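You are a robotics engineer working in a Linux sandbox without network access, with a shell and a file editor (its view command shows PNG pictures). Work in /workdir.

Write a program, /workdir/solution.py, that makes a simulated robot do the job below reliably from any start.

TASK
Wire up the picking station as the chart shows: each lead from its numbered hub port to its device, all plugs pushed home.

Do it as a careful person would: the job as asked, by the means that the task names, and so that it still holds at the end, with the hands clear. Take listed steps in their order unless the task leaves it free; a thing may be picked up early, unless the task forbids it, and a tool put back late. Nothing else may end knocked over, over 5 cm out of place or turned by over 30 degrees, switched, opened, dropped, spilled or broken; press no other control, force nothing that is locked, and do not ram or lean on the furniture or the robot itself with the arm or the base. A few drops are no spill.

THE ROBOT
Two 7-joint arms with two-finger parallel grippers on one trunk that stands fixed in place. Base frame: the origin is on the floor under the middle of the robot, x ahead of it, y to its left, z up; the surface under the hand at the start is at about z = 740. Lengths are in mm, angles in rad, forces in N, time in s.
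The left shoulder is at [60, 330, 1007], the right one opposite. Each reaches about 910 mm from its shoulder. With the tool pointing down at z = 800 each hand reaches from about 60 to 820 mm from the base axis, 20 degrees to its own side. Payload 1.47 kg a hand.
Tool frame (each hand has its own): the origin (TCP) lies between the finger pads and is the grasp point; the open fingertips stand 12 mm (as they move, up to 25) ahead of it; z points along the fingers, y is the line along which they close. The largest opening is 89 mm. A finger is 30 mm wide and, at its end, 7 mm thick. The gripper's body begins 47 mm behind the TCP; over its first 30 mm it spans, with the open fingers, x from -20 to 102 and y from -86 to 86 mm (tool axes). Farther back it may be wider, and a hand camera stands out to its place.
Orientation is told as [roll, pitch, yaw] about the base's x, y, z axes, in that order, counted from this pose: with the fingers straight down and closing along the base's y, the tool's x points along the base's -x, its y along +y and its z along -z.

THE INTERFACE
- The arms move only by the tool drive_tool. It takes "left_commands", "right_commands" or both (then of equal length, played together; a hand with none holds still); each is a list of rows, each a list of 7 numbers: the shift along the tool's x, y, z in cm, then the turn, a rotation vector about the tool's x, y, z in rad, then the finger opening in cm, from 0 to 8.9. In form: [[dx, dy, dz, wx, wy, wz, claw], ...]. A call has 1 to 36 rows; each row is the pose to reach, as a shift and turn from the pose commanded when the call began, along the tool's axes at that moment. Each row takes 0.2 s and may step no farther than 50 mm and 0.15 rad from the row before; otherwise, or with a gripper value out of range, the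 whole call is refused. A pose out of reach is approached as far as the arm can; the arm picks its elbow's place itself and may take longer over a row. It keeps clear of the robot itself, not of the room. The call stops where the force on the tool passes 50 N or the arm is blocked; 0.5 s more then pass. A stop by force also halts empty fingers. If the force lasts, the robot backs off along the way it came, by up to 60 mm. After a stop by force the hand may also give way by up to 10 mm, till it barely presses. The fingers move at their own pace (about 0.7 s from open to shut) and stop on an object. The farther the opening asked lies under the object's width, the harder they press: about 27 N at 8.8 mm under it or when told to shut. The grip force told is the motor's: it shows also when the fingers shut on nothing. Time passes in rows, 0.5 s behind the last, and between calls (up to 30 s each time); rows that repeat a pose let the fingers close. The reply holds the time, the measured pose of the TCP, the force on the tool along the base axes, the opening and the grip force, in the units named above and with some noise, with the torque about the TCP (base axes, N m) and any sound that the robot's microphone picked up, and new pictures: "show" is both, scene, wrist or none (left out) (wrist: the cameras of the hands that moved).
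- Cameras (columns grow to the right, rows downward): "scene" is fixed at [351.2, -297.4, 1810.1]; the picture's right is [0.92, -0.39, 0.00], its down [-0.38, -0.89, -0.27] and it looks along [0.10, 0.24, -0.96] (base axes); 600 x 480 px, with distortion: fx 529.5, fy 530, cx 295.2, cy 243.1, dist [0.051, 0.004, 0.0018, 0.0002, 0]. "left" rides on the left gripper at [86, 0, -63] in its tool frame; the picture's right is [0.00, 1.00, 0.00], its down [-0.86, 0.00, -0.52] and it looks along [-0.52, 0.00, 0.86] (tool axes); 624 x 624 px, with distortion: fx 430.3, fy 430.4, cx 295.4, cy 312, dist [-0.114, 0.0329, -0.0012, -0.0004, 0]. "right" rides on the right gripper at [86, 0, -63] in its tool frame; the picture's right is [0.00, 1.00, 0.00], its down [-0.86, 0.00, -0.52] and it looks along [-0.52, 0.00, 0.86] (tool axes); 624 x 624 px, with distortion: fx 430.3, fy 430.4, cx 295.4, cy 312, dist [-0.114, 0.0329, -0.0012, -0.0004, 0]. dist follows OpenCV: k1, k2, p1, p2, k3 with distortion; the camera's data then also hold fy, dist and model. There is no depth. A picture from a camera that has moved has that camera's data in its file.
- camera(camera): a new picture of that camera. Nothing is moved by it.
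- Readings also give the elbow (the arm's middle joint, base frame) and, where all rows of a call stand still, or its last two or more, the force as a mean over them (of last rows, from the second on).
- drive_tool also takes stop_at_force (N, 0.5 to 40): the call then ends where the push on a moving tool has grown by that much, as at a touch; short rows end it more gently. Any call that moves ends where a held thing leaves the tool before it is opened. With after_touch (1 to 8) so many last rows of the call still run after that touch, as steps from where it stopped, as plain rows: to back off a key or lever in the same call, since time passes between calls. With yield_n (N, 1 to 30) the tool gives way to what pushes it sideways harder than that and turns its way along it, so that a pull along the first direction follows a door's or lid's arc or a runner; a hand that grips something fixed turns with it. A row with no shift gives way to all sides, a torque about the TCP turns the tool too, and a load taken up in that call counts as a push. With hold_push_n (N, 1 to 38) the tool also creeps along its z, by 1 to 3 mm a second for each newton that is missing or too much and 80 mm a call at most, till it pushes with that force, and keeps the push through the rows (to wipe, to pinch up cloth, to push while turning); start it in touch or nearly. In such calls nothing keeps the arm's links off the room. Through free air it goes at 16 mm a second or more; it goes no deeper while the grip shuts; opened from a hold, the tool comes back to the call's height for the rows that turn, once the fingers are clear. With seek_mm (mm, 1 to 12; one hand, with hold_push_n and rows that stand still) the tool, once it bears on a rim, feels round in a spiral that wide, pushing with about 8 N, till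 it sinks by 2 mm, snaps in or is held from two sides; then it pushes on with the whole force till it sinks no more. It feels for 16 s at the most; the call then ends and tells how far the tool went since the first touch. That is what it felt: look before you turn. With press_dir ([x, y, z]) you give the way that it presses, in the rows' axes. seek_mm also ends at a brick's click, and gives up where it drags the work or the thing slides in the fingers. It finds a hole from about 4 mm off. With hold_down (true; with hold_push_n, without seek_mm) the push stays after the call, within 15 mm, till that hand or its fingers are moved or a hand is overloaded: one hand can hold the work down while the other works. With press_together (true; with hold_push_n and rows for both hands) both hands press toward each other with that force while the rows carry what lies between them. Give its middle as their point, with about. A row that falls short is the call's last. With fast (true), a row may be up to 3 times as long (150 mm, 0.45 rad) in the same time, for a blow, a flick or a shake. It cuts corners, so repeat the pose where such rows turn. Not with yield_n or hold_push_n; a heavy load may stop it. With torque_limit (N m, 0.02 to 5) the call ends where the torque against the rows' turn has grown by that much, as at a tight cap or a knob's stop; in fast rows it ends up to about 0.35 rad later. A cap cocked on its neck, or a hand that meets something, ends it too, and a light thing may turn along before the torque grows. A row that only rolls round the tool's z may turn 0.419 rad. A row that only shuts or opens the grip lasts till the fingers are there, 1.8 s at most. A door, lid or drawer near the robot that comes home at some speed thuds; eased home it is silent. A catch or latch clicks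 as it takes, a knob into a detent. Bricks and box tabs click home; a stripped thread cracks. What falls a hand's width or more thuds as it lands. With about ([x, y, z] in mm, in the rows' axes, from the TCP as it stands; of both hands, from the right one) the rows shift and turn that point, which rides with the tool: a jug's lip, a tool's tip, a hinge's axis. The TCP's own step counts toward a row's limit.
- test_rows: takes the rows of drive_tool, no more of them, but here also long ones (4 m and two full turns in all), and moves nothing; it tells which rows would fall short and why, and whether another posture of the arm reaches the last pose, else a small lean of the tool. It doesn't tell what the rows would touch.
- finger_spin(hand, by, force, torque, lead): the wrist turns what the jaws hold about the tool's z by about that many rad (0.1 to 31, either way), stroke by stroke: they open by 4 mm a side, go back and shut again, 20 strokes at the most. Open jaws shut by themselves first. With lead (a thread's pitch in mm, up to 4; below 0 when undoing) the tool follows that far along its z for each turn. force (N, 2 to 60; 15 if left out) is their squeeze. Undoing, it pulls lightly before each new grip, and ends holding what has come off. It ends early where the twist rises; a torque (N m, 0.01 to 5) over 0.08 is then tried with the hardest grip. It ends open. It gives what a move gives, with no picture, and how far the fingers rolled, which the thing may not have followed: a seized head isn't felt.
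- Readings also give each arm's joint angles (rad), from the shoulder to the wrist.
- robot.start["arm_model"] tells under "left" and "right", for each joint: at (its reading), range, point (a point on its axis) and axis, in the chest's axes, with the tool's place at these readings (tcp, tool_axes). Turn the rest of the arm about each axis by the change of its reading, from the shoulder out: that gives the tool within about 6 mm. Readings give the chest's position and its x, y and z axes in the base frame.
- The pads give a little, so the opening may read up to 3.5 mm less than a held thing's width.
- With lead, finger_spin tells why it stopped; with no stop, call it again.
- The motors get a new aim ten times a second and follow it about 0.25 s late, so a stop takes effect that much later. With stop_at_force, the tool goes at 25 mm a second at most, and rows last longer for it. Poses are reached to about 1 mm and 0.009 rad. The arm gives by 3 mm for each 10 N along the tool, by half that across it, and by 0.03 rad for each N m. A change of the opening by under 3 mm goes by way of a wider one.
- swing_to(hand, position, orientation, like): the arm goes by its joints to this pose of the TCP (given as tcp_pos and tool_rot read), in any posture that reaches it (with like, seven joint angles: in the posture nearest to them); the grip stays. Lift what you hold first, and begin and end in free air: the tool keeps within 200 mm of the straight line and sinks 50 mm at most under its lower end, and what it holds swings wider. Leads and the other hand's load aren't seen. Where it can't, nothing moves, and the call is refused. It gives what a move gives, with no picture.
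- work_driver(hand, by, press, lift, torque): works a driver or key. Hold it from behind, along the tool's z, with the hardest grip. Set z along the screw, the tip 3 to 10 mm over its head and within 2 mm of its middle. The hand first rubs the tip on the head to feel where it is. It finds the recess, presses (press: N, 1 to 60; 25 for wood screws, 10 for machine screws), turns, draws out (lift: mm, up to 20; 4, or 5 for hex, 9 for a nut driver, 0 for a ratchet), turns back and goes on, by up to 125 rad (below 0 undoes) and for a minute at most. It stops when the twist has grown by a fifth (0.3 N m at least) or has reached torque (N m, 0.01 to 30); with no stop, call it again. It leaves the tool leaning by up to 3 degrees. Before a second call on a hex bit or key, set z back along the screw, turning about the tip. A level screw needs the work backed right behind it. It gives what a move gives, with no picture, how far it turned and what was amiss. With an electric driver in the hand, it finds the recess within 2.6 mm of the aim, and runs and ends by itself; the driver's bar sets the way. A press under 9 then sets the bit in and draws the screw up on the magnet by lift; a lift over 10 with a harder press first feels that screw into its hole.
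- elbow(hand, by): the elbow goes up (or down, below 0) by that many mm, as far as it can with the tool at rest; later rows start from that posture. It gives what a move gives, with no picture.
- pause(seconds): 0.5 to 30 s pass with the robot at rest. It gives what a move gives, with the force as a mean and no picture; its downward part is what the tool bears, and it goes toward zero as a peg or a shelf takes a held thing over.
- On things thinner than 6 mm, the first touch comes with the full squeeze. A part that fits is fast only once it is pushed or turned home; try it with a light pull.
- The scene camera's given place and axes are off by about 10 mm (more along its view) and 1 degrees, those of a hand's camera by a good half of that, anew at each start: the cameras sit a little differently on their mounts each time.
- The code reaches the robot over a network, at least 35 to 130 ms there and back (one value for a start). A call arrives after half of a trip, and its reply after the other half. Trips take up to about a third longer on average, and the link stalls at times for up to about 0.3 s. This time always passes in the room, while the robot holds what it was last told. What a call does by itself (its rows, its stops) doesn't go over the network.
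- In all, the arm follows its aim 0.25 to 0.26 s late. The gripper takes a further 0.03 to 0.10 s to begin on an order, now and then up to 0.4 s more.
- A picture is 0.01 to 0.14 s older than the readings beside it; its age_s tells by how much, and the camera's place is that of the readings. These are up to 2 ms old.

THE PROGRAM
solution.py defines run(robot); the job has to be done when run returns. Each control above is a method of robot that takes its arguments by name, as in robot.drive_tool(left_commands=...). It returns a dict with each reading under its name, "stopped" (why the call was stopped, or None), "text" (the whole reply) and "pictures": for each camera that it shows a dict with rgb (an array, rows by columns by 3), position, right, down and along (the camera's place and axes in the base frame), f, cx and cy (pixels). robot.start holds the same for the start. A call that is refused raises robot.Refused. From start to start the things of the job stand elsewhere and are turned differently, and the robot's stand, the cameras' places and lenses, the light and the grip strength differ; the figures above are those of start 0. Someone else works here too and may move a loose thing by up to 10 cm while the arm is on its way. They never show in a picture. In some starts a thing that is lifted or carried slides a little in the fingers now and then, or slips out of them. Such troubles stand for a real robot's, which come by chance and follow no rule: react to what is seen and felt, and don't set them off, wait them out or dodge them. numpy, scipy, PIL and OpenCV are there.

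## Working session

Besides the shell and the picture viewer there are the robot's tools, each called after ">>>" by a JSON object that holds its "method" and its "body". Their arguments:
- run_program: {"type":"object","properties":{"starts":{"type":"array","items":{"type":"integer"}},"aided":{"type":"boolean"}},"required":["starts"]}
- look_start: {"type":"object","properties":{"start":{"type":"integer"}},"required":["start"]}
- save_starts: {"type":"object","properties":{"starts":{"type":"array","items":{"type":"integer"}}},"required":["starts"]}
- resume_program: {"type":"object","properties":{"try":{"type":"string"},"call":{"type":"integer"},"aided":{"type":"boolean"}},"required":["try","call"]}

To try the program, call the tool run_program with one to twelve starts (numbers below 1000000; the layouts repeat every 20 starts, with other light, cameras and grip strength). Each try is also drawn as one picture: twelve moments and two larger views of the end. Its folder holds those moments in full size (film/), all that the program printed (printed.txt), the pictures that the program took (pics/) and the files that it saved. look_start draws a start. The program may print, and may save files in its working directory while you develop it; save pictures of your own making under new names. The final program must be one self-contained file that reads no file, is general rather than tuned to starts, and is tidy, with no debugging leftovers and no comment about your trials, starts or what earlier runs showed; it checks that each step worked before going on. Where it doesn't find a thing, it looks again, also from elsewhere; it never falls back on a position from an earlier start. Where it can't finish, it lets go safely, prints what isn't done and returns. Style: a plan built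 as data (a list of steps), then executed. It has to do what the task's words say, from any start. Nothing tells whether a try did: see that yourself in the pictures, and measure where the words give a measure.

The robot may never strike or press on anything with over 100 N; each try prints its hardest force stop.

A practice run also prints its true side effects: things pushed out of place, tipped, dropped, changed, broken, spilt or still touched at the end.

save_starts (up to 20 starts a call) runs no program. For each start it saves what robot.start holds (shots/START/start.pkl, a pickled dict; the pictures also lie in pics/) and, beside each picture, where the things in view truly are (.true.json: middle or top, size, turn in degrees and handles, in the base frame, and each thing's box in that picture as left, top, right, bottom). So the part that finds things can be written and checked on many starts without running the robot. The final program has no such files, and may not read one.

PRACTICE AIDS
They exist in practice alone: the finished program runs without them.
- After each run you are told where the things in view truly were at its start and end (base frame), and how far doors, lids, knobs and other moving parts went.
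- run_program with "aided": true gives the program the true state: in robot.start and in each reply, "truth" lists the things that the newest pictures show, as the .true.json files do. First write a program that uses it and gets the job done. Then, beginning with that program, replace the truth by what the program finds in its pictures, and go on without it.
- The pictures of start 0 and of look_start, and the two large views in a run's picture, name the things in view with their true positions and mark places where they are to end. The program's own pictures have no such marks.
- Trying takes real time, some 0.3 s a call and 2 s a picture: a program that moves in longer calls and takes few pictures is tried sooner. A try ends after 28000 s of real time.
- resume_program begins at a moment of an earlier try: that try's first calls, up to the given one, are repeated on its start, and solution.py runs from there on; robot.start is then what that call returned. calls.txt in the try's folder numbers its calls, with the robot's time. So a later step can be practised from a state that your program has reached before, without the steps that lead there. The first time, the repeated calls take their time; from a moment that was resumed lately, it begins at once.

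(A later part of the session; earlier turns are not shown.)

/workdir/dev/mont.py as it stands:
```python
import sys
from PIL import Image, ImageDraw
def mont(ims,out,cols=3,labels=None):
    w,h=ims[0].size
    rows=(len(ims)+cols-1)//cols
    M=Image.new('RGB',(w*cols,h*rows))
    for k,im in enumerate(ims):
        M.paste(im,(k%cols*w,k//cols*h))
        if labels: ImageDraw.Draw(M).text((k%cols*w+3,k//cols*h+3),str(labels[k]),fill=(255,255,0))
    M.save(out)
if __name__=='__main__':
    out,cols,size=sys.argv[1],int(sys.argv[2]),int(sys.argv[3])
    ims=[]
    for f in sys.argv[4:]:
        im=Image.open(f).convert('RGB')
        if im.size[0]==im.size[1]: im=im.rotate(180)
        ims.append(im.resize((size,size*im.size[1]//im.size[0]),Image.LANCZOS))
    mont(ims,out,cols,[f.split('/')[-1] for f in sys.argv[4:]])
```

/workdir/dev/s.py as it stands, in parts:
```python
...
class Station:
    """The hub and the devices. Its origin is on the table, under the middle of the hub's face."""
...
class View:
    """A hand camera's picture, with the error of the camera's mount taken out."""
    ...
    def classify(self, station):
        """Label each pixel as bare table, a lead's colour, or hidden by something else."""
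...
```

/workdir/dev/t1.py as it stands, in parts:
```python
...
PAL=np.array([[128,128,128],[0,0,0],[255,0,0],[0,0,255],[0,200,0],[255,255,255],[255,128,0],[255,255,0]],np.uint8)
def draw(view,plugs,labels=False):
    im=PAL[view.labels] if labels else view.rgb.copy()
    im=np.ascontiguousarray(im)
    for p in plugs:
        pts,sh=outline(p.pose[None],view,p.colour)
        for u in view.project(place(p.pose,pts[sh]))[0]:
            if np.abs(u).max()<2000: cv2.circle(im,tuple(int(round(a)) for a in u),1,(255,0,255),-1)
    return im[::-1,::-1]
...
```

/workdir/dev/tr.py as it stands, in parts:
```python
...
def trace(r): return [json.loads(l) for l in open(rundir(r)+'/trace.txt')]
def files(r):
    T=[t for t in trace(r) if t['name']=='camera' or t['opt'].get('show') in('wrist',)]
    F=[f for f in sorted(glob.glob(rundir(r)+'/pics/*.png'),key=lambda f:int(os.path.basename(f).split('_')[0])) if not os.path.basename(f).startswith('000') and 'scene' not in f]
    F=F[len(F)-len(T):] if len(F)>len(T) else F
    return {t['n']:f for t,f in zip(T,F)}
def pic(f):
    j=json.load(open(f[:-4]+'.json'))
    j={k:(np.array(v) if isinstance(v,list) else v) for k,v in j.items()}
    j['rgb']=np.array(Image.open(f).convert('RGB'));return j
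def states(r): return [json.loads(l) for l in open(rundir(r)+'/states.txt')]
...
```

View /workdir/runs/009_start1/film.png

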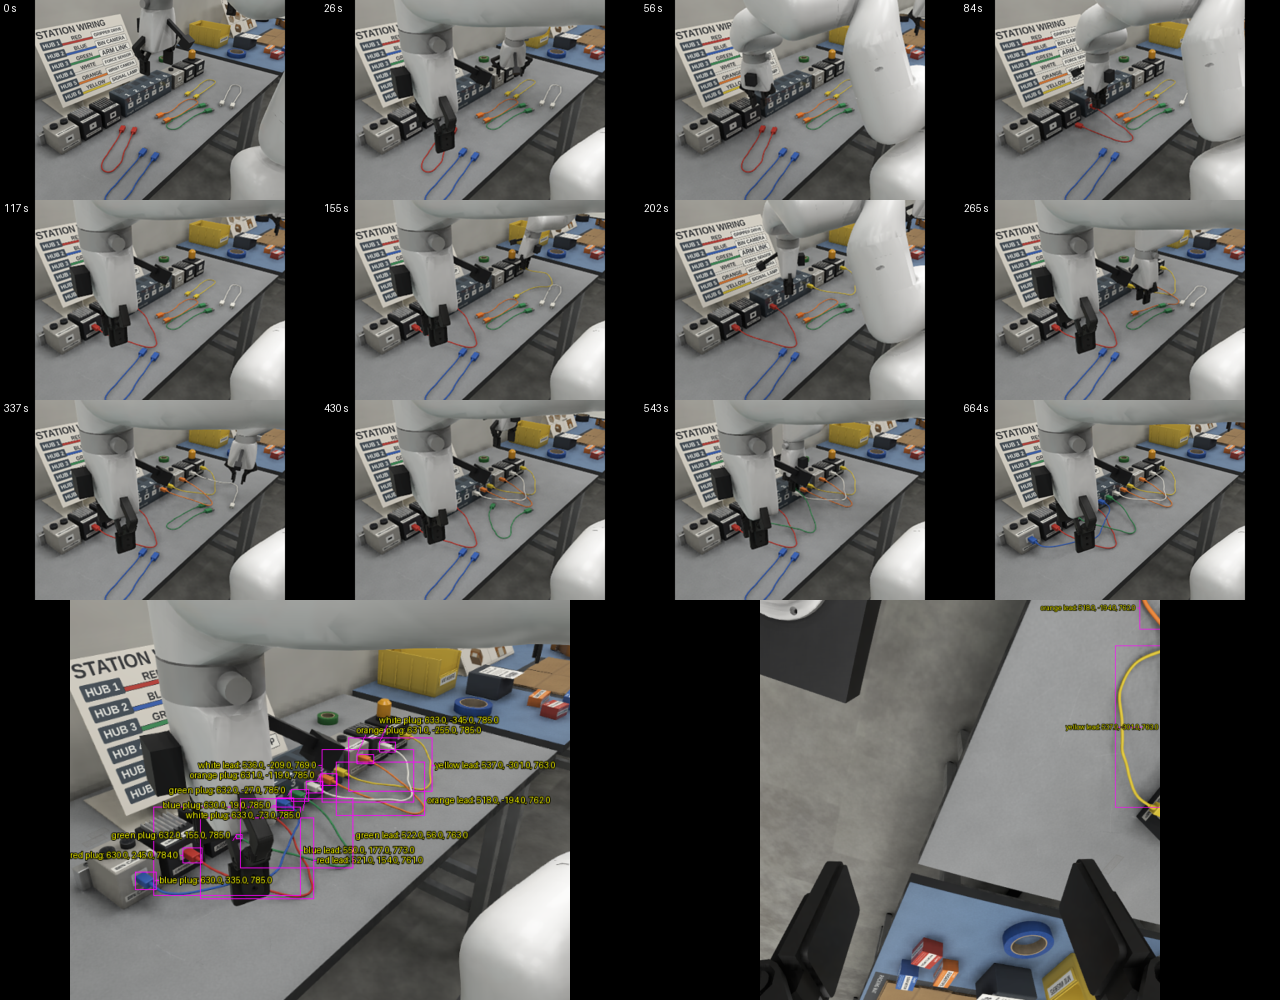

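```bash
cd /workdir/dev; python3 - <<'E'
from tr import *
from s import *
for t in trace('009_start6'): print(t['n'],t['side'][0],t['tcp_pos'],t['tool_rot'],np.round(t['joint angles'],2),t['elbow'])
T=trace('009_start1')
for side in ('left','right'):
    J=np.array([t['joint angles'] for t in T[17:] if t['side']==side]);E=np.array([t['elbow'] for t in T[17:] if t['side']==side])
    print(side,J.min(0),J.max(0),E.min(0),E.max(0))
for t in T:
    if 'tcp_pos' in t and t['tcp_pos'][2]>1030: print(t['n'],t['side'][0],t['tcp_pos'],t['tool_rot'],np.round(t['joint angles'],2),t['elbow'])
from t1 import PAL,draw
import mont
S=states('009_start1')[4];st=Station(*S['station']);F=files('009_start1')
ims=[]
for n in (111,112,113,114,118,120):
    n=min(F,key=lambda k:abs(k-n))
    v=View(pic(F[n]),np.array(S['hands'][1]['mount'])).classify(st)
    a=np.concatenate([v.rgb[::-1,::-1][140:520,130:510],draw(v,[],True)[140:520,130:510]],0)
    ims.append(Image.fromarray(a).resize((310,620)))
mont.mont(ims,'../v/a.png',6)
E
```

```text
1 l [321.4, 230.5, 979.1] [0.002, -0.351, 0.201] [ 0.39 -0.97  0.12  2.83 -0.14  1.01 -2.42] [-139.0, 406.0, 1212.8]
2 r [321.8, -230.0, 982.9] [-0.002, -0.347, -0.2] [-0.64 -1.51  0.78  2.74  0.86  1.44  2.99] [-147.3, -126.0, 1064.1]
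3 r [298.4, -430.1, 1036.4] [0.002, 0.0, -1.205] [-1.89 -1.38  0.7   2.39  0.76  1.96  2.95] [179.5, -72.8, 1102.6]
4 l [357.9, 19.9, 864.0] [0.002, -0.429, 0.113] [ 0.11 -0.1   0.8   2.53 -0.6   0.54 -1.62] [62.9, 292.4, 1301.7]
5 l [411.7, 16.0, 865.9] [-0.354, -0.103, 0.297] [ 0.18 -0.01  0.55  2.51  0.35  0.31 -2.45] [97.3, 296.4, 1297.2]
6 l [427.5, -4.2, 870.9] [0.395, 0.047, 0.198] [ 0.42  0.52  0.48  1.65 -0.38  1.42 -1.92] [222.0, 229.4, 1235.1]
7 l [408.7, 54.0, 855.1] [0.005, -0.248, 0.789] [ 0.34  0.1   0.42  2.29 -0.4   0.81 -1.3 ] [123.4, 284.4, 1293.8]
8 l [375.0, 206.6, 840.2] [-0.002, -0.403, 0.295] [ 0.23 -0.36  0.21  2.91 -0.6   0.34 -1.86] [3.5, 330.8, 1297.7]
9 l [298.9, 428.6, 1039.5] [-0.001, -0.003, 1.201] [ 0.04 -0.82 -0.29  2.47 -0.22  1.47 -2.08] [-119.2, 351.8, 1243.9]
10 r [336.8, -281.9, 928.6] [0.002, -0.25, -0.594] [-1.29 -2.01  0.9   2.72  1.21  2.    2.91] [19.7, -52.4, 909.5]
11 r [408.3, -205.2, 865.4] [0.349, -0.096, -0.304] [-1.29 -1.6   1.23  2.66  1.64  1.83  2.68] [26.8, -36.2, 1017.7]
12 r [424.5, -185.2, 871.4] [-0.396, 0.051, -0.206] [-1.39 -1.73  1.26  2.09  1.13  1.89  2.88] [56.0, -34.3, 978.7]
13 r [416.0, -218.5, 862.9] [-0.18, -0.115, -0.532] [-1.43 -2.02  1.13  2.34  1.42  2.06  3.06] [69.3, -52.1, 897.9]
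14 r [388.2, -333.0, 847.0] [-0.063, -0.297, -0.382] [-1.23 -1.85  1.34  2.79  1.54  1.62  2.69] [12.1, -44.4, 936.3]
15 r [394.1, -337.3, 872.3] [-0.049, -0.249, -0.824] [-1.47 -2.02  1.18  2.63  1.43  1.9   3.06] [80.3, -56.5, 898.6]
16 r [392.8, -338.4, 873.3] [-0.054, -0.239, -0.834] [-1.48 -2.01  1.17  2.62  1.42  1.9   3.06] [84.1, -50.8, 901.6]Traceback (most recent call last):
  File "<stdin>", line 6, in <module>
KeyError: 'joint angles'
```

View /workdir/v/a.png

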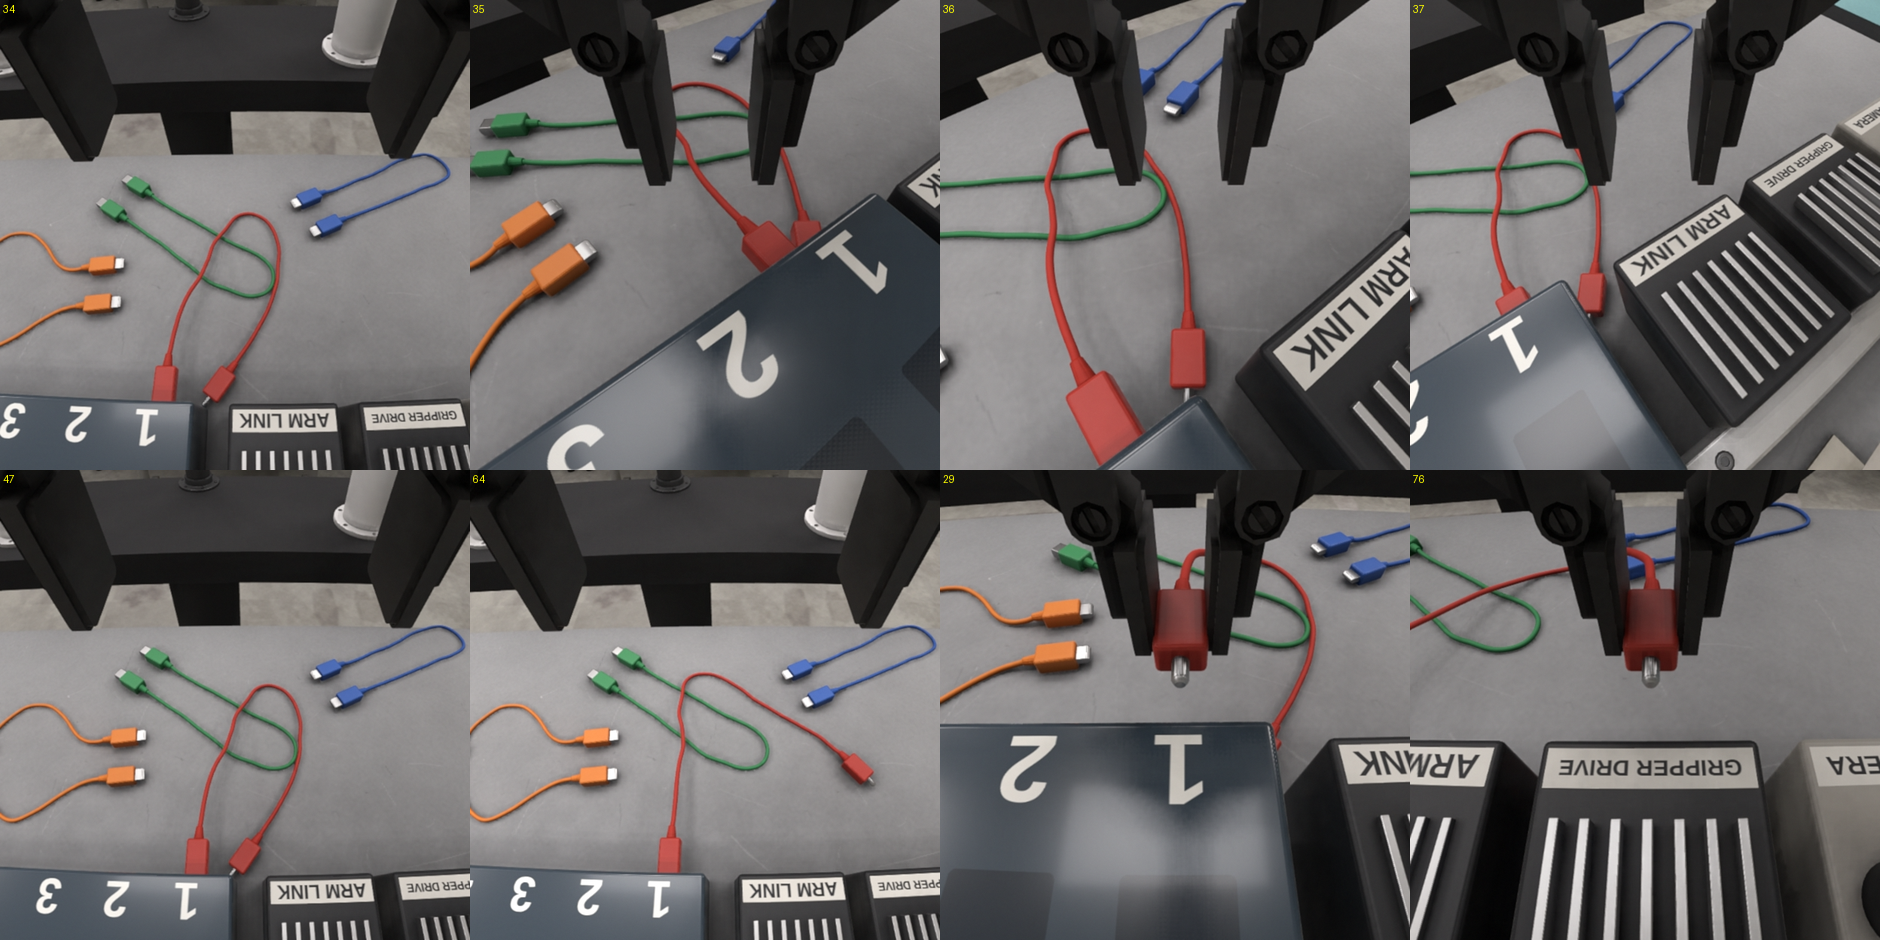

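```bash
cd /workdir/dev; ls -la . ..; wc -l p*.py; cat build.py; cat p1_model.py
```

```text
.:
total 192
drwxr-xr-x 2 agent agent  4096 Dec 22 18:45 .
drwxr-xr-x 8 agent agent  4096 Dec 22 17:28 ..
-rw-r--r-- 1 agent agent   535 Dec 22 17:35 ba0.pkl
-rw-r--r-- 1 agent agent  1720 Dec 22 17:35 ba0.py
-rw-r--r-- 1 agent agent  2231 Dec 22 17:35 base.py
-rw-r--r-- 1 agent agent   796 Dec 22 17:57 build.py
-rw-r--r-- 1 agent agent  1118 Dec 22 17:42 c1.py
-rw-r--r-- 1 agent agent  1068 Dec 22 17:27 cam.py
-rw-r--r-- 1 agent agent  1373 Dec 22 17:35 holes.py
-rw-r--r-- 1 agent agent   490 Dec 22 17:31 kin.py
-rwxr-xr-x 1 agent agent   369 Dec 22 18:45 lg.sh
-rw-r--r-- 1 agent agent  1351 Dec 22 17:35 m1.py
-rw-r--r-- 1 agent agent  1097 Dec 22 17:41 m2.py
-rw-r--r-- 1 agent agent   727 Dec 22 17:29 mont.py
-rw-r--r-- 1 agent agent  5834 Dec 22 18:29 p1_model.py
-rw-r--r-- 1 agent agent 18846 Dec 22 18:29 p2_see.py
-rw-r--r-- 1 agent agent 11855 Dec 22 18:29 p3_hand.py
-rw-r--r-- 1 agent agent 20225 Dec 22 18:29 p4_job.py
-rw-r--r-- 1 agent agent  2272 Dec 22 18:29 p5_dev.py
-rw-r--r-- 1 agent agent 59056 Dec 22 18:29 s.py
-rw-r--r-- 1 agent agent  1404 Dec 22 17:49 t1.py
-rw-r--r-- 1 agent agent  1106 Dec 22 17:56 t2.py
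-rw-r--r-- 1 agent agent  1627 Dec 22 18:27 tr.py

..:
total 92
drwxr-xr-x  8 agent agent  4096 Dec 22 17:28 .
drwxr-xr-x 22 root  root   4096 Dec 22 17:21 ..
drwxr-xr-x  2 agent agent  4096 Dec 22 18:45 dev
drwxr-xr-x  2 agent agent  4096 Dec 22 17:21 pics
drwxr-xr-x 14 agent agent  4096 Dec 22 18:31 runs
drwxr-xr-x 22 agent agent  4096 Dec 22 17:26 shots
-rw-r--r--  1 agent agent 59056 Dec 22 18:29 solution.py
drwxr-xr-x  3 agent agent  4096 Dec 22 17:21 start0
drwxr-xr-x  2 agent agent  4096 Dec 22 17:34 v
  157 p1_model.py
  381 p2_see.py
  248 p3_hand.py
  388 p4_job.py
   33 p5_dev.py
 1207 total
"""build.py final | dev [steps [run call]]"""
import sys,json,glob
src=''.join(open(f'/workdir/dev/{p}').read() for p in ('p1_model.py','p2_see.py','p3_hand.py','p4_job.py'))
if sys.argv[1]=='final':
    out='\n'.join(l for l in src.split('\n') if not l.endswith('# DEV'))
    while '\n\n\n\n' in out: out=out.replace('\n\n\n\n','\n\n\n')
else:
    steps=int(sys.argv[2]) if len(sys.argv)>2 else 0
    res=None
    if len(sys.argv)>3:
        d=glob.glob(f'/workdir/runs/{sys.argv[3]}*')[0]
        res=[s for s in map(json.loads,open(d+'/states.txt')) if s['call']==int(sys.argv[4])][-1]
        print(d,res['step'])
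    out=src+open('/workdir/dev/p5_dev.py').read()+f'STEPS = {steps}\nRESUME = {res!r}\n'
    open('/workdir/dev/s.py','w').write(out)
open('/workdir/solution.py','w').write(out)
"""Wire the picking station: every lead from its hub port to its device.

The hand cameras find the row of sockets and are calibrated on it. Each plug is
then measured from several sides, gripped from above, carried to its socket and
pushed in until it snaps home. Lengths are in mm, angles in rad, forces in N.

A pose is (x, y, z, roll, pitch, yaw). A plug's x axis points along its tip. A
hand's x axis points away from its camera and its z axis up along the fingers.
"""
import itertools
from dataclasses import dataclass

import cv2
import numpy as np
from scipy import ndimage
from scipy.optimize import least_squares
from scipy.spatial.transform import Rotation

# ---------------------------------------------------------------- the job

CHART = {  # lead: (hub port, device)
    "red": ("HUB 1", "GRIPPER DRIVE"),
    "blue": ("HUB 2", "BIN CAMERA"),
    "green": ("HUB 3", "ARM LINK"),
    "white": ("HUB 4", "FORCE SENSOR"),
    "orange": ("HUB 5", "WRIST CAMERA"),
    "yellow": ("HUB 6", "SIGNAL LAMP"),
}
SOCKETS = {  # to the left of the hub's middle, along the station's face
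    "BIN CAMERA": 385, "GRIPPER DRIVE": 295, "ARM LINK": 205,
    "HUB 1": 115, "HUB 2": 69, "HUB 3": 23, "HUB 4": -23, "HUB 5": -69, "HUB 6": -115,
    "WRIST CAMERA": -205, "FORCE SENSOR": -295, "SIGNAL LAMP": -385,
}
SOCKET_HEIGHT = 45.0
STATION_BOXES = np.array([  # low and high corner: into the face, to the left, up
    [[0, -145, 0], [100, 145, 84]],       # hub
    [[0, -424, 0], [100, 424, 73]],       # devices
    [[12, -424, 0], [100, 424, 83]],      # their fins and lenses
    [[20, -405, 0], [60, -365, 124]],     # beacon
    [[135, -330, 0], [400, 330, 450]],    # chart
], float)
BENCH_DEPTH = 300.0  # of the table in front of the station
TABLE_LEVEL = 740.0  # first guess; it is measured along with the station

BODY = np.array([14.0, 8.5, 6.5])  # half sizes of a plug's body
ROUNDING = 1.3
BOOT_END = -24.0
TIPS = {  # length, width, height of the metal tip
    "red": (9.5, 5.5, 5.5), "blue": (9.0, 12.0, 4.5), "green": (13.0, 11.7, 8.0),
    "white": (14.0, 3.5, 3.5), "orange": (9.0, 12.0, 4.5), "yellow": (9.5, 5.5, 5.5),
}
CABLE_LENGTH = 370.0
HUES = {  # degrees from, to, and the least saturation
    "red": (-20, 14, 0.36), "orange": (14, 38, 0.36), "yellow": (38, 75, 0.36),
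    "green": (100, 175, 0.24), "blue": (205, 245, 0.33),
}
BARE, HIDDEN = 0, 1  # pixel labels; the leads' follow
LABEL = {colour: 2 + i for i, colour in enumerate(CHART)}

# ---------------------------------------------------------------- the robot

TOOL_AXES = np.diag([-1.0, 1.0, -1.0])  # the tool's axes in the hand's
SHOULDER = np.array([60.0, 330.0])      # the left one
REACH = 705.0
WRIST_MIDDLE, WRIST_PLAY = 2.75, 2.85   # the left hand's yaw, counted from the arm's bearing
FINGER_TIP = 25.0                       # below the TCP, at the openings used for plugs
FINGER_HALF = 15.0
CAMERA = np.array([-86.0, 0.0, 63.0])   # in the hand's frame
WIDE_OPEN = 88.0
TRAVEL_HEIGHT = 135.0                   # of the TCP over the table


class Trouble(Exception):
    """A step did not work."""


def turn(angles):
    return Rotation.from_euler("xyz", angles).as_matrix()


def wrap(angle):
    return (angle + np.pi) % (2 * np.pi) - np.pi


def place(pose, points):
    """Points given in the frame of pose, in the frame that pose is given in."""
    return pose[:3] + np.asarray(points, float) @ turn(pose[3:]).T


def unplace(pose, points):
    return (np.asarray(points, float) - pose[:3]) @ turn(pose[3:])


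def compose(outer, inner):
    angles = Rotation.from_matrix(turn(outer[3:]) @ turn(inner[3:])).as_euler("xyz")
    return np.r_[place(outer, inner[:3]), angles]


def invert(pose):
    return np.r_[unplace(pose, np.zeros(3)), Rotation.from_matrix(turn(pose[3:]).T).as_euler("xyz")]


def lifted(pose, by):
    return pose + np.array([0, 0, by, 0, 0, 0])


def at_height(pose, z):
    return lifted(pose, z - pose[2])


def lattice(*axes):
    return np.stack(np.meshgrid(*axes, indexing="ij"), -1).reshape(-1, len(axes)).astype(float)


def crosses_box(start, step, low, high, first=0.0, last=1.0):
    """Whether start + t * step is inside the box for some t from first to last."""
    step = np.where(np.abs(step) < 1e-9, 1e-9, step)
    a, b = (low - start) / step, (high - start) / step
    return np.maximum(np.minimum(a, b).max(-1), first) <= np.minimum(np.maximum(a, b).min(-1), last)


class Station:
    """The hub and the devices. Its origin is on the table, under the middle of the hub's face."""

    def __init__(self, x, y, z, heading):
        self.pose = np.array([x, y, z, 0, 0, heading])
        self.table = z
        self.heading = heading
        self.inward = np.array([np.cos(heading), np.sin(heading), 0])

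    def local(self, points):
        return unplace(self.pose, points)

    def pose_at(self, ahead, left, up, roll=0.0, pitch=0.0, yaw=0.0):
        return np.r_[place(self.pose, [ahead, left, up]), roll, pitch, yaw + self.heading]

    def holes(self):
        return place(self.pose, [[0, left, SOCKET_HEIGHT] for left in SOCKETS.values()])

    def seat(self, socket):
        """The pose of a plug that is home in this socket."""
        return self.pose_at(-BODY[0], SOCKETS[socket], SOCKET_HEIGHT)

    def in_front(self, points):
        return -self.local(points)[..., 0]

    def hides(self, points, eye):
        start, end = self.local(eye), self.local(points)
        return np.any([crosses_box(start, end - start, low, high) for low, high in STATION_BOXES], 0)

    def clearance(self, points):
        """The least distance of any of the points from the station."""
        local = self.local(points)[:, None]
        outside = np.maximum(STATION_BOXES[:, 0] - local, local - STATION_BOXES[:, 1])
        return np.linalg.norm(np.maximum(outside, 0), axis=-1).min()
```

```bash
cd /workdir/dev; cat p2_see.py
```

```text
# ---------------------------------------------------------------- pictures

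class View:
    """A hand camera's picture, with the error of the camera's mount taken out."""

    def __init__(self, picture, mount=np.zeros(6)):
        self.picture = picture
        self.rgb = picture["rgb"]
        axes = np.stack([picture["right"], picture["down"], picture["along"]], 1)
        self.eye = picture["position"] + axes @ mount[:3]
        self.axes = axes @ Rotation.from_rotvec(mount[3:]).as_matrix()
        self.focal = np.array([picture["f"], picture.get("fy", picture["f"])])
        self.centre = np.array([picture["cx"], picture["cy"]])
        self.lens = np.asarray(picture.get("dist", np.zeros(5)), float)
        self.labels = None
        self.distances = {}

    def distort(self, x, y):
        k1, k2, p1, p2, k3 = self.lens
        r2 = x * x + y * y
        radial = 1 + r2 * (k1 + r2 * (k2 + r2 * k3))
        return np.stack([x * radial + 2 * p1 * x * y + p2 * (r2 + 2 * x * x),
                         y * radial + 2 * p2 * x * y + p1 * (r2 + 2 * y * y)], -1)

    def project(self, points):
        """Pixel (column, row) and mm per pixel of each point."""
        local = (points - self.eye) @ self.axes
        depth = np.maximum(local[..., 2], 1.0)
        pixels = self.distort(local[..., 0] / depth, local[..., 1] / depth) * self.focal + self.centre
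        return pixels, depth / self.focal[0]

    def rays(self, pixels):
        seen = (np.asarray(pixels, float) - self.centre) / self.focal
        flat = seen.copy()
        for _ in range(8):
            flat += seen - self.distort(flat[..., 0], flat[..., 1])
        return np.concatenate([flat, np.ones_like(flat[..., :1])], -1) @ self.axes.T

    def on_level(self, pixels, z):
        rays = self.rays(pixels)
        return self.eye + rays * (z - self.eye[2]) / np.minimum(rays[..., 2:], -1e-3)

    def label_at(self, pixels):
        rows, columns = self.labels.shape
        column, row = np.rint(pixels[..., 0]), np.rint(pixels[..., 1])
        inside = (column >= 0) & (column < columns) & (row >= 0) & (row < rows)
        found = self.labels[np.clip(row, 0, rows - 1).astype(int), np.clip(column, 0, columns - 1).astype(int)]
        return np.where(inside, found, HIDDEN)

    def hull(self, points):
        """A mask of the pixels that the points' convex hull covers."""
        mask = np.zeros(self.rgb.shape[:2], np.uint8)
        pixels = np.clip(self.project(points)[0], -2000, 2000)
        cv2.fillConvexPoly(mask, cv2.convexHull(np.rint(pixels).astype(np.int32)), 1)
        return mask > 0

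    def classify(self, station):
        """Label each pixel as bare table, a lead's colour, or hidden by something else."""
        rows, columns = self.rgb.shape[:2]
        rgb = cv2.GaussianBlur(self.rgb.astype(np.float32), (0, 0), 0.7)
        grid = np.stack(np.meshgrid(np.arange(1.5, columns, 4), np.arange(1.5, rows, 4)), -1)
        ground = self.on_level(grid, station.table + BODY[2])
        ahead = station.in_front(ground)
        bench = (ahead > 0) & (np.linalg.norm(ground - station.pose[:3], axis=-1) < 800)
        bench &= ~station.hides(ground, self.eye)
        small = cv2.resize(rgb, bench.shape[::-1], interpolation=cv2.INTER_AREA)
        sample = small[bench & (ahead < BENCH_DEPTH)]
        if len(sample) < 200:
            sample = small.reshape(-1, 3)
        grey = np.median(sample[sample.mean(1) > 0.55 * np.percentile(sample.mean(1), 80)], 0)

        rgb /= grey
        hue, saturation, value = cv2.split(cv2.cvtColor(rgb, cv2.COLOR_RGB2HSV))
        bench = cv2.resize(bench.astype(np.uint8), (columns, rows), interpolation=cv2.INTER_NEAREST) > 0
        neutral = bench & (saturation < 0.22) & (value > 0.4)
        self.warmth = rgb[..., 0] / np.maximum(rgb[..., 2], 0.05)
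        self.brightness = rgb.mean(-1)
        relative = self.brightness / table_brightness(self.brightness, neutral)
        self.labels = np.where(bench & (value > 0.4) & (saturation < 0.3), BARE, HIDDEN).astype(np.uint8)
        self.labels[neutral & (relative > 1.2)] = LABEL["white"]
        for colour, (first, last, least) in HUES.items():
            own = ((hue - first) % 360 < last - first) & (saturation > least) & (value > 0.33)
            if colour == "blue":  # the hub is a duller blue
                own &= bench | (saturation > 0.5)
            self.labels[own] = LABEL[colour]
        return self

    def hide(self, points, colour):
        self.labels[self.hull(points) & (self.labels == LABEL[colour])] = HIDDEN
        self.distances.pop(colour, None)

    def probe(self, points, colour):
        """How far outside this colour's patches each point appears (mm), and the label there."""
        if colour not in self.distances:
            own = (self.labels == LABEL[colour]).astype(np.uint8)
            outside = cv2.distanceTransform(1 - own, cv2.DIST_L2, 5)
            inside = cv2.distanceTransform(own, cv2.DIST_L2, 5)
            signed = np.where(own > 0, 0.5 - inside, np.minimum(outside, 200) - 0.5)
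            self.distances[colour] = cv2.GaussianBlur(signed.astype(np.float32), (0, 0), 0.8)
        pixels, scale = self.project(points)
        distance = ndimage.map_coordinates(
            self.distances[colour], [pixels[..., 1], pixels[..., 0]], order=1, mode="nearest")
        return distance * scale, self.label_at(pixels)


def table_brightness(brightness, neutral):
    """The bare table's brightness around each pixel, with the white lead left out."""
    size = (brightness.shape[1] // 4, brightness.shape[0] // 4)
    small = cv2.resize(brightness, size, interpolation=cv2.INTER_AREA)
    usable = cv2.resize(neutral.astype(np.float32), size, interpolation=cv2.INTER_AREA) > 0.99
    level = np.ones_like(small)
    for sigma in (20, 10, 7):
        weight = (usable & (small < 1.17 * level)).astype(np.float32)
        level = (cv2.GaussianBlur(small * weight, (0, 0), sigma) + 0.01 * level) / (
            cv2.GaussianBlur(weight, (0, 0), sigma) + 0.01)
    window = np.ones((23, 23), np.uint8)
    darkest = cv2.erode(np.where(usable, small, 9).astype(np.float32), window)
    level = np.maximum(level, cv2.dilate(np.where(darkest < 9, darkest, 0).astype(np.float32), window))
    return cv2.resize(level, brightness.shape[::-1], interpolation=cv2.INTER_LINEAR)


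# ---------------------------------------------------------------- finding the station

def dark_holes(rgb):
    """The middle pixels of the dark spots that a light plate surrounds."""
    grey = cv2.GaussianBlur(rgb.astype(np.float32).mean(2), (0, 0), 0.6)
    rows, columns = grey.shape
    found = []
    for threshold in (22, 30, 40, 52, 66, 82, 100, 120, 145):
        count, blobs, stats, centres = cv2.connectedComponentsWithStats((grey < threshold).astype(np.uint8))
        for i in range(1, count):
            x, y, w, h, area = stats[i]
            compact = area >= max(3, 0.5 * w * h) and max(w, h) <= min(70, 3.8 * min(w, h))
            if not compact or min(x, y, columns - x - w, rows - y - h) < 8:
                continue
            if any(np.hypot(*(centres[i] - other)) < max(w, h) / 2 + 1 for other in found):
                continue
            window = np.s_[y - 8:y + h + 8, x - 8:x + w + 8]
            patch, blob = grey[window], blobs[window] == i
            away = cv2.distanceTransform((~blob).astype(np.uint8), cv2.DIST_L2, 3)
            rim = min(6.0, max(2.5, 0.25 * min(w, h) + 1.5))
            ring = patch[(away > rim) & (away <= rim + 1.5)]
            dark, light = np.percentile(patch[blob], 20), np.median(ring)
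            if np.percentile(ring, 5) < 0.8 * light or light < max(1.8 * dark, dark + 25):
                continue
            weight = np.clip(2 * (light - patch) / (light - dark) - 0.5, 0, 1) * (away <= rim)
            found.append(np.array(ndimage.center_of_mass(weight))[::-1] + [x - 8, y - 8])
    return np.reshape(found, (-1, 2))


def recognise_station(view):
    """Match the row of sockets in a picture from afar: (sockets matched, station)."""
    points = view.on_level(dark_holes(view.rgb), TABLE_LEVEL + SOCKET_HEIGHT)[:, :2]
    points = points[np.linalg.norm(points - view.eye[:2], axis=1) < 900]
    lefts = np.array(list(SOCKETS.values()), float)
    best, station = 0.0, None
        length = np.linalg.norm(a - b)
        if length < 130 or a[1] - b[1] < 0.8 * length:
            continue
        for i, j in zip(*np.nonzero(np.abs((lefts[:, None] - lefts) / length - 1) < 0.06)):
            leftward = (a - b) / (lefts[i] - lefts[j])
            middle = a - lefts[i] * leftward
            gaps = np.linalg.norm((middle + lefts[:, None] * leftward)[:, None] - points, axis=-1).min(1)
            score = np.maximum(1 - (gaps / 7) ** 2, 0).sum()
            if score > best:
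                best = score
                station = Station(*middle, TABLE_LEVEL, np.arctan2(-leftward[0], leftward[1]))
    return best, station


def match_holes(view, pixels, station, within):
    """Pairs of a socket's index and the pixel of its hole."""
    rays = view.rays(pixels)
    ahead = (station.pose[:3] - view.eye) @ station.inward / np.maximum(rays @ station.inward, 1e-3)
    points = view.eye + rays * ahead[:, None]
    pairs = []
    for index, hole in enumerate(station.holes()):
        gaps = np.linalg.norm(points - hole, axis=1)
        if len(gaps) and gaps.min() < within:
            pairs.append((index, pixels[gaps.argmin()]))
    return pairs


def adjust(station, mounts, sightings, leeway):
    """Fit the station's place on the table and both cameras' mounts to the holes seen.

    A sighting is (side, picture, pairs); leeway is that of the table's level.
    Returns the station, the mounts and the usual error in pixels.
    """
    sides = list(mounts)
    slack = np.tile([6, 6, 6, 0.012, 0.012, 0.012], len(sides))

    def unpack(x):
        return Station(*x[:4]), dict(zip(sides, x[4:].reshape(-1, 6)))

    def errors(x):
        fitted, fitted_mounts = unpack(x)
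        holes = fitted.holes()
        return np.concatenate([
            (View(picture, fitted_mounts[side]).project(holes[[i for i, _ in pairs]])[0]
             - [pixel for _, pixel in pairs]).ravel() for side, picture, pairs in sightings])

    def residuals(x):
        return np.r_[errors(x), 0.5 * x[4:] / slack, 0.5 * (x[2] - station.table) / leeway]

    x = np.r_[station.pose[:3], station.heading, np.concatenate([mounts[side] for side in sides])]
    for loss in ("soft_l1", "cauchy"):
        x = least_squares(residuals, x, loss=loss, x_scale=np.r_[6, 6, 6, 0.012, slack]).x
    return (*unpack(x), np.median(np.abs(errors(x))))


# ---------------------------------------------------------------- finding plugs

def body_edges():
    """Points along the body's twelve edges, with the normals of the two faces at each."""
    points, first, second = [], [], []
    unit = np.eye(3)
    for along, count in enumerate((7, 5, 3)):
        b, c = [axis for axis in range(3) if axis != along]
        for sign_b, sign_c, t in itertools.product((-1, 1), (-1, 1), np.linspace(-0.85, 0.85, count)):
            points.append((t * unit[along] + sign_b * unit[b] + sign_c * unit[c]) * (BODY - ROUNDING))
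            first.append(sign_b * unit[b])
            second.append(sign_c * unit[c])
    return np.array(points), np.array(first), np.array(second)


EDGE_POINTS, EDGE_FIRST, EDGE_SECOND = body_edges()
BOOT_AXIS = lattice([-16.0, -18.0, -20.0, -22.0, -23.5, -27.0], [0], [0])
BOOT_RADII = np.array([3.3, 3.05, 2.8, 2.55, 2.35, 2.0])
CORE_POINTS = np.r_[lattice([-11, -4, 4, 11], [-4.5, 0, 4.5], [2.5]), BOOT_AXIS]
BODY_CORNERS = lattice((-1, 1), (-1, 1), (-1, 1)) * BODY


def outline(poses, view, colour):
    """For plugs at these poses: points on the outline in the plug's frame, and which of them show."""
    eyes = np.einsum("ni,nij->nj", view.eye - poses[:, :3], turn(poses[:, 3:]))[:, None]
    sight = eyes - EDGE_POINTS
    a, b = (sight * EDGE_FIRST).sum(-1), (sight * EDGE_SECOND).sum(-1)
    outward = (np.abs(b)[..., None] * EDGE_FIRST + np.abs(a)[..., None] * EDGE_SECOND) / np.hypot(a, b)[..., None]
    body = EDGE_POINTS + ROUNDING * outward
    length, width, height = TIPS[colour]
    tip = np.array([BODY[0] + length + 0.5, width / 2 + 0.7, height / 2 + 0.7])
    body_shows = ((a * b < 0)
                  & ~crosses_box(body, sight, np.array([-50, -4.2, -4.2]), np.array([-BODY[0], 4.2, 4.2]), -1, 1)
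                  & ~crosses_box(body, sight, np.array([BODY[0], -tip[1], -tip[2]]), tip))
    across = np.cross([1, 0, 0], eyes)
    across /= np.linalg.norm(across, axis=-1, keepdims=True)
    boot = np.concatenate([BOOT_AXIS + sign * BOOT_RADII[:, None] * across for sign in (-1, 1)], 1)
    boot_shows = ~crosses_box(boot, eyes - boot, -BODY - 0.7, BODY + 0.7, -1, 1)
    return np.concatenate([body, boot], 1), np.concatenate([body_shows, boot_shows], 1)


def place_all(poses, points):
    return poses[:, None, :3] + points @ turn(poses[:, 3:]).transpose(0, 2, 1)


def misfit(poses, views, colour, limit=2.0):
    """From 0, where a plug at the pose explains the pictures, to 1."""
    poses = np.atleast_2d(poses)
    total = np.zeros(len(poses))
    for view in views:
        points, shows = outline(poses, view, colour)
        distance, label = view.probe(place_all(poses, points), colour)
        covered = (label != BARE) & (label != LABEL[colour])
        edge = np.minimum(np.abs(distance) / limit, np.where(covered, 0.55, np.where(distance < 0, 0.8, 1)))
        label = view.probe(place_all(poses, CORE_POINTS), colour)[1]
        core = np.where(label == LABEL[colour], 0, np.where(label == BARE, 1, 0.55))
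        total += 0.7 * (edge * shows).sum(1) / np.maximum(shows.sum(1), 1) + 0.3 * core.mean(1)
    return total / len(views)


def refine(pose, views, colour, spread, frame=np.zeros(6)):
    """Pull the plug's outline onto the colour's edges. pose is in frame; spread is each number's leeway."""
    spread = np.asarray(spread, float)
    steps = np.r_[np.zeros((1, 6)), np.diag([0.2, 0.2, 0.2, 0.02, 0.015, 0.015])]
    start = np.array(pose, float)
    change = np.zeros(6)  # in units of spread
    for scale in (3.0, 3.0, 2.0, 2.0, 1.5, 1.2, 1.0, 0.8, 0.8, 0.8):
        tried = start + change * spread + steps
        rotations = turn(frame[3:]) @ turn(tried[:, 3:])
        tried = np.c_[place(frame, tried[:, :3]), Rotation.from_matrix(rotations).as_euler("xyz")]
        normal, gradient = np.eye(6), change.copy()
        for view in views:
            points, shows = outline(tried[:1], view, colour)
            distance, label = view.probe(place_all(tried, points[shows]), colour)
            usable = (label[0] == BARE) | (label[0] == LABEL[colour]) | (distance[0] < 0.5 * scale)
            weight = usable / (1 + (distance[0] / scale) ** 2) ** 2 / 0.6 ** 2
            slope = (distance[1:] - distance[0]) * (spread / np.diag(steps[1:]))[:, None]
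            normal += (slope * weight) @ slope.T
            gradient += (slope * weight) @ distance[0]
        change -= np.linalg.solve(normal, gradient)
    return start + change * spread


FLAT = (20, 20, 0, 0, 0, 1.0)  # leeway of a plug that lies flat on the table
LOOSE = (20, 20, 6, 0.25, 0.15, 1.0)


@dataclass
class Plug:
    colour: str
    pose: np.ndarray
    misfit: float

    def gap(self, point):
        return np.linalg.norm(self.pose[:2] - point[:2])


def distinct(fits, worst):
    """The best two fits that are not of the same plug."""
    plugs = []
    for plug in sorted(fits, key=lambda fit: fit.misfit):
        if plug.misfit < worst and all(plug.gap(other.pose) > 13.5 for other in plugs):
            plugs.append(plug)
    return plugs[:2]


def find_plugs(view, colour, station, near=None, within=np.inf):
    """Up to two plugs of this colour that lie on the table, the best match first."""
    level = station.table + BODY[2]
    own = view.labels == LABEL[colour]
    solid = own | ((view.labels > HIDDEN) & (view.labels != LABEL["white"]))
    thickness = cv2.distanceTransform(solid.astype(np.uint8), cv2.DIST_L2, 5)
    rows, columns = np.nonzero(own & (thickness > 2.5))
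    centres = view.on_level(np.c_[columns, rows], level)
    local = station.local(centres)
    thickness = thickness[rows, columns] * view.project(centres)[1]
    keep = ((thickness > 4.6) & (thickness < 22) & (local[:, 0] < -6) & (local[:, 0] > -BENCH_DEPTH - 60)
            & (np.abs(local[:, 1]) < 650))
    if near is not None:
        keep &= np.linalg.norm(centres[:, :2] - near[:2], axis=1) < within
    spots = np.unique(np.rint(centres[keep, :2] / 3), axis=0) * 3
    if not len(spots):
        return []
    spots = spots[::len(spots) // 400 + 1]
    headings = np.arange(24) * np.pi / 12
    poses = np.zeros((len(spots) * len(headings), 6))
    poses[:, :2], poses[:, 2], poses[:, 5] = np.repeat(spots, len(headings), 0), level, np.tile(headings, len(spots))
    rough = misfit(poses, [view], colour, limit=4.0)

    fits = []
    while len(fits) < 8 and rough.min() < 0.6:
        start = poses[rough.argmin()]
        pose = refine(start, [view], colour, FLAT)
        fits.append(Plug(colour, pose, misfit(pose, [view], colour)[0]))
        alike = (np.linalg.norm(poses[:, :2] - start[:2], axis=1) < 9) & (np.abs(wrap(poses[:, 5] - start[5])) < 1)
        rough[alike] = 1
    return distinct(fits, 0.5)


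def measure_plug(plug, views, station):
    """Fit a plug to several pictures: flat on the table, unless a tilted pose is clearly better."""
    flat = np.r_[plug.pose[:2], station.table + BODY[2], 0, 0, plug.pose[5]]
    flat = refine(flat, views, plug.colour, FLAT)
    best = Plug(plug.colour, flat, misfit(flat, views, plug.colour)[0])
    bar = best.misfit - 0.04
    if best.misfit < 0.13:
        return best
    for up, roll in ((0, 0), (2, -0.6), (2, 0.6), (2, np.pi / 2), (9, 0), (20, 0)):
        pose = refine(flat + [0, 0, up, roll, 0, 0], views, plug.colour, LOOSE)
        sunk = station.table - (place(pose, BODY_CORNERS)[:, 2].min() + 0.5)
        pose = lifted(pose, max(sunk, 0))
        pose[3] = wrap(2 * pose[3]) / 2
        score = misfit(pose, views, plug.colour)[0]
        if score < bar:
            best, bar = Plug(plug.colour, pose, score), score
    return best


def measure_plugs(views, colour, station, near):
    """The plugs of this colour near a place, as all the close views show them."""
    guesses = sorted((guess for view in views for guess in find_plugs(view, colour, station, near, 70)),
                     key=lambda guess: guess.misfit)
    fits = []
    for guess in guesses:
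        if not any(guess.gap(fit.pose) < 4 and abs(wrap(guess.pose[5] - fit.pose[5])) < 0.3 for fit in fits):
            fits.append(measure_plug(guess, views, station))
    return distinct(fits, 0.42)
```

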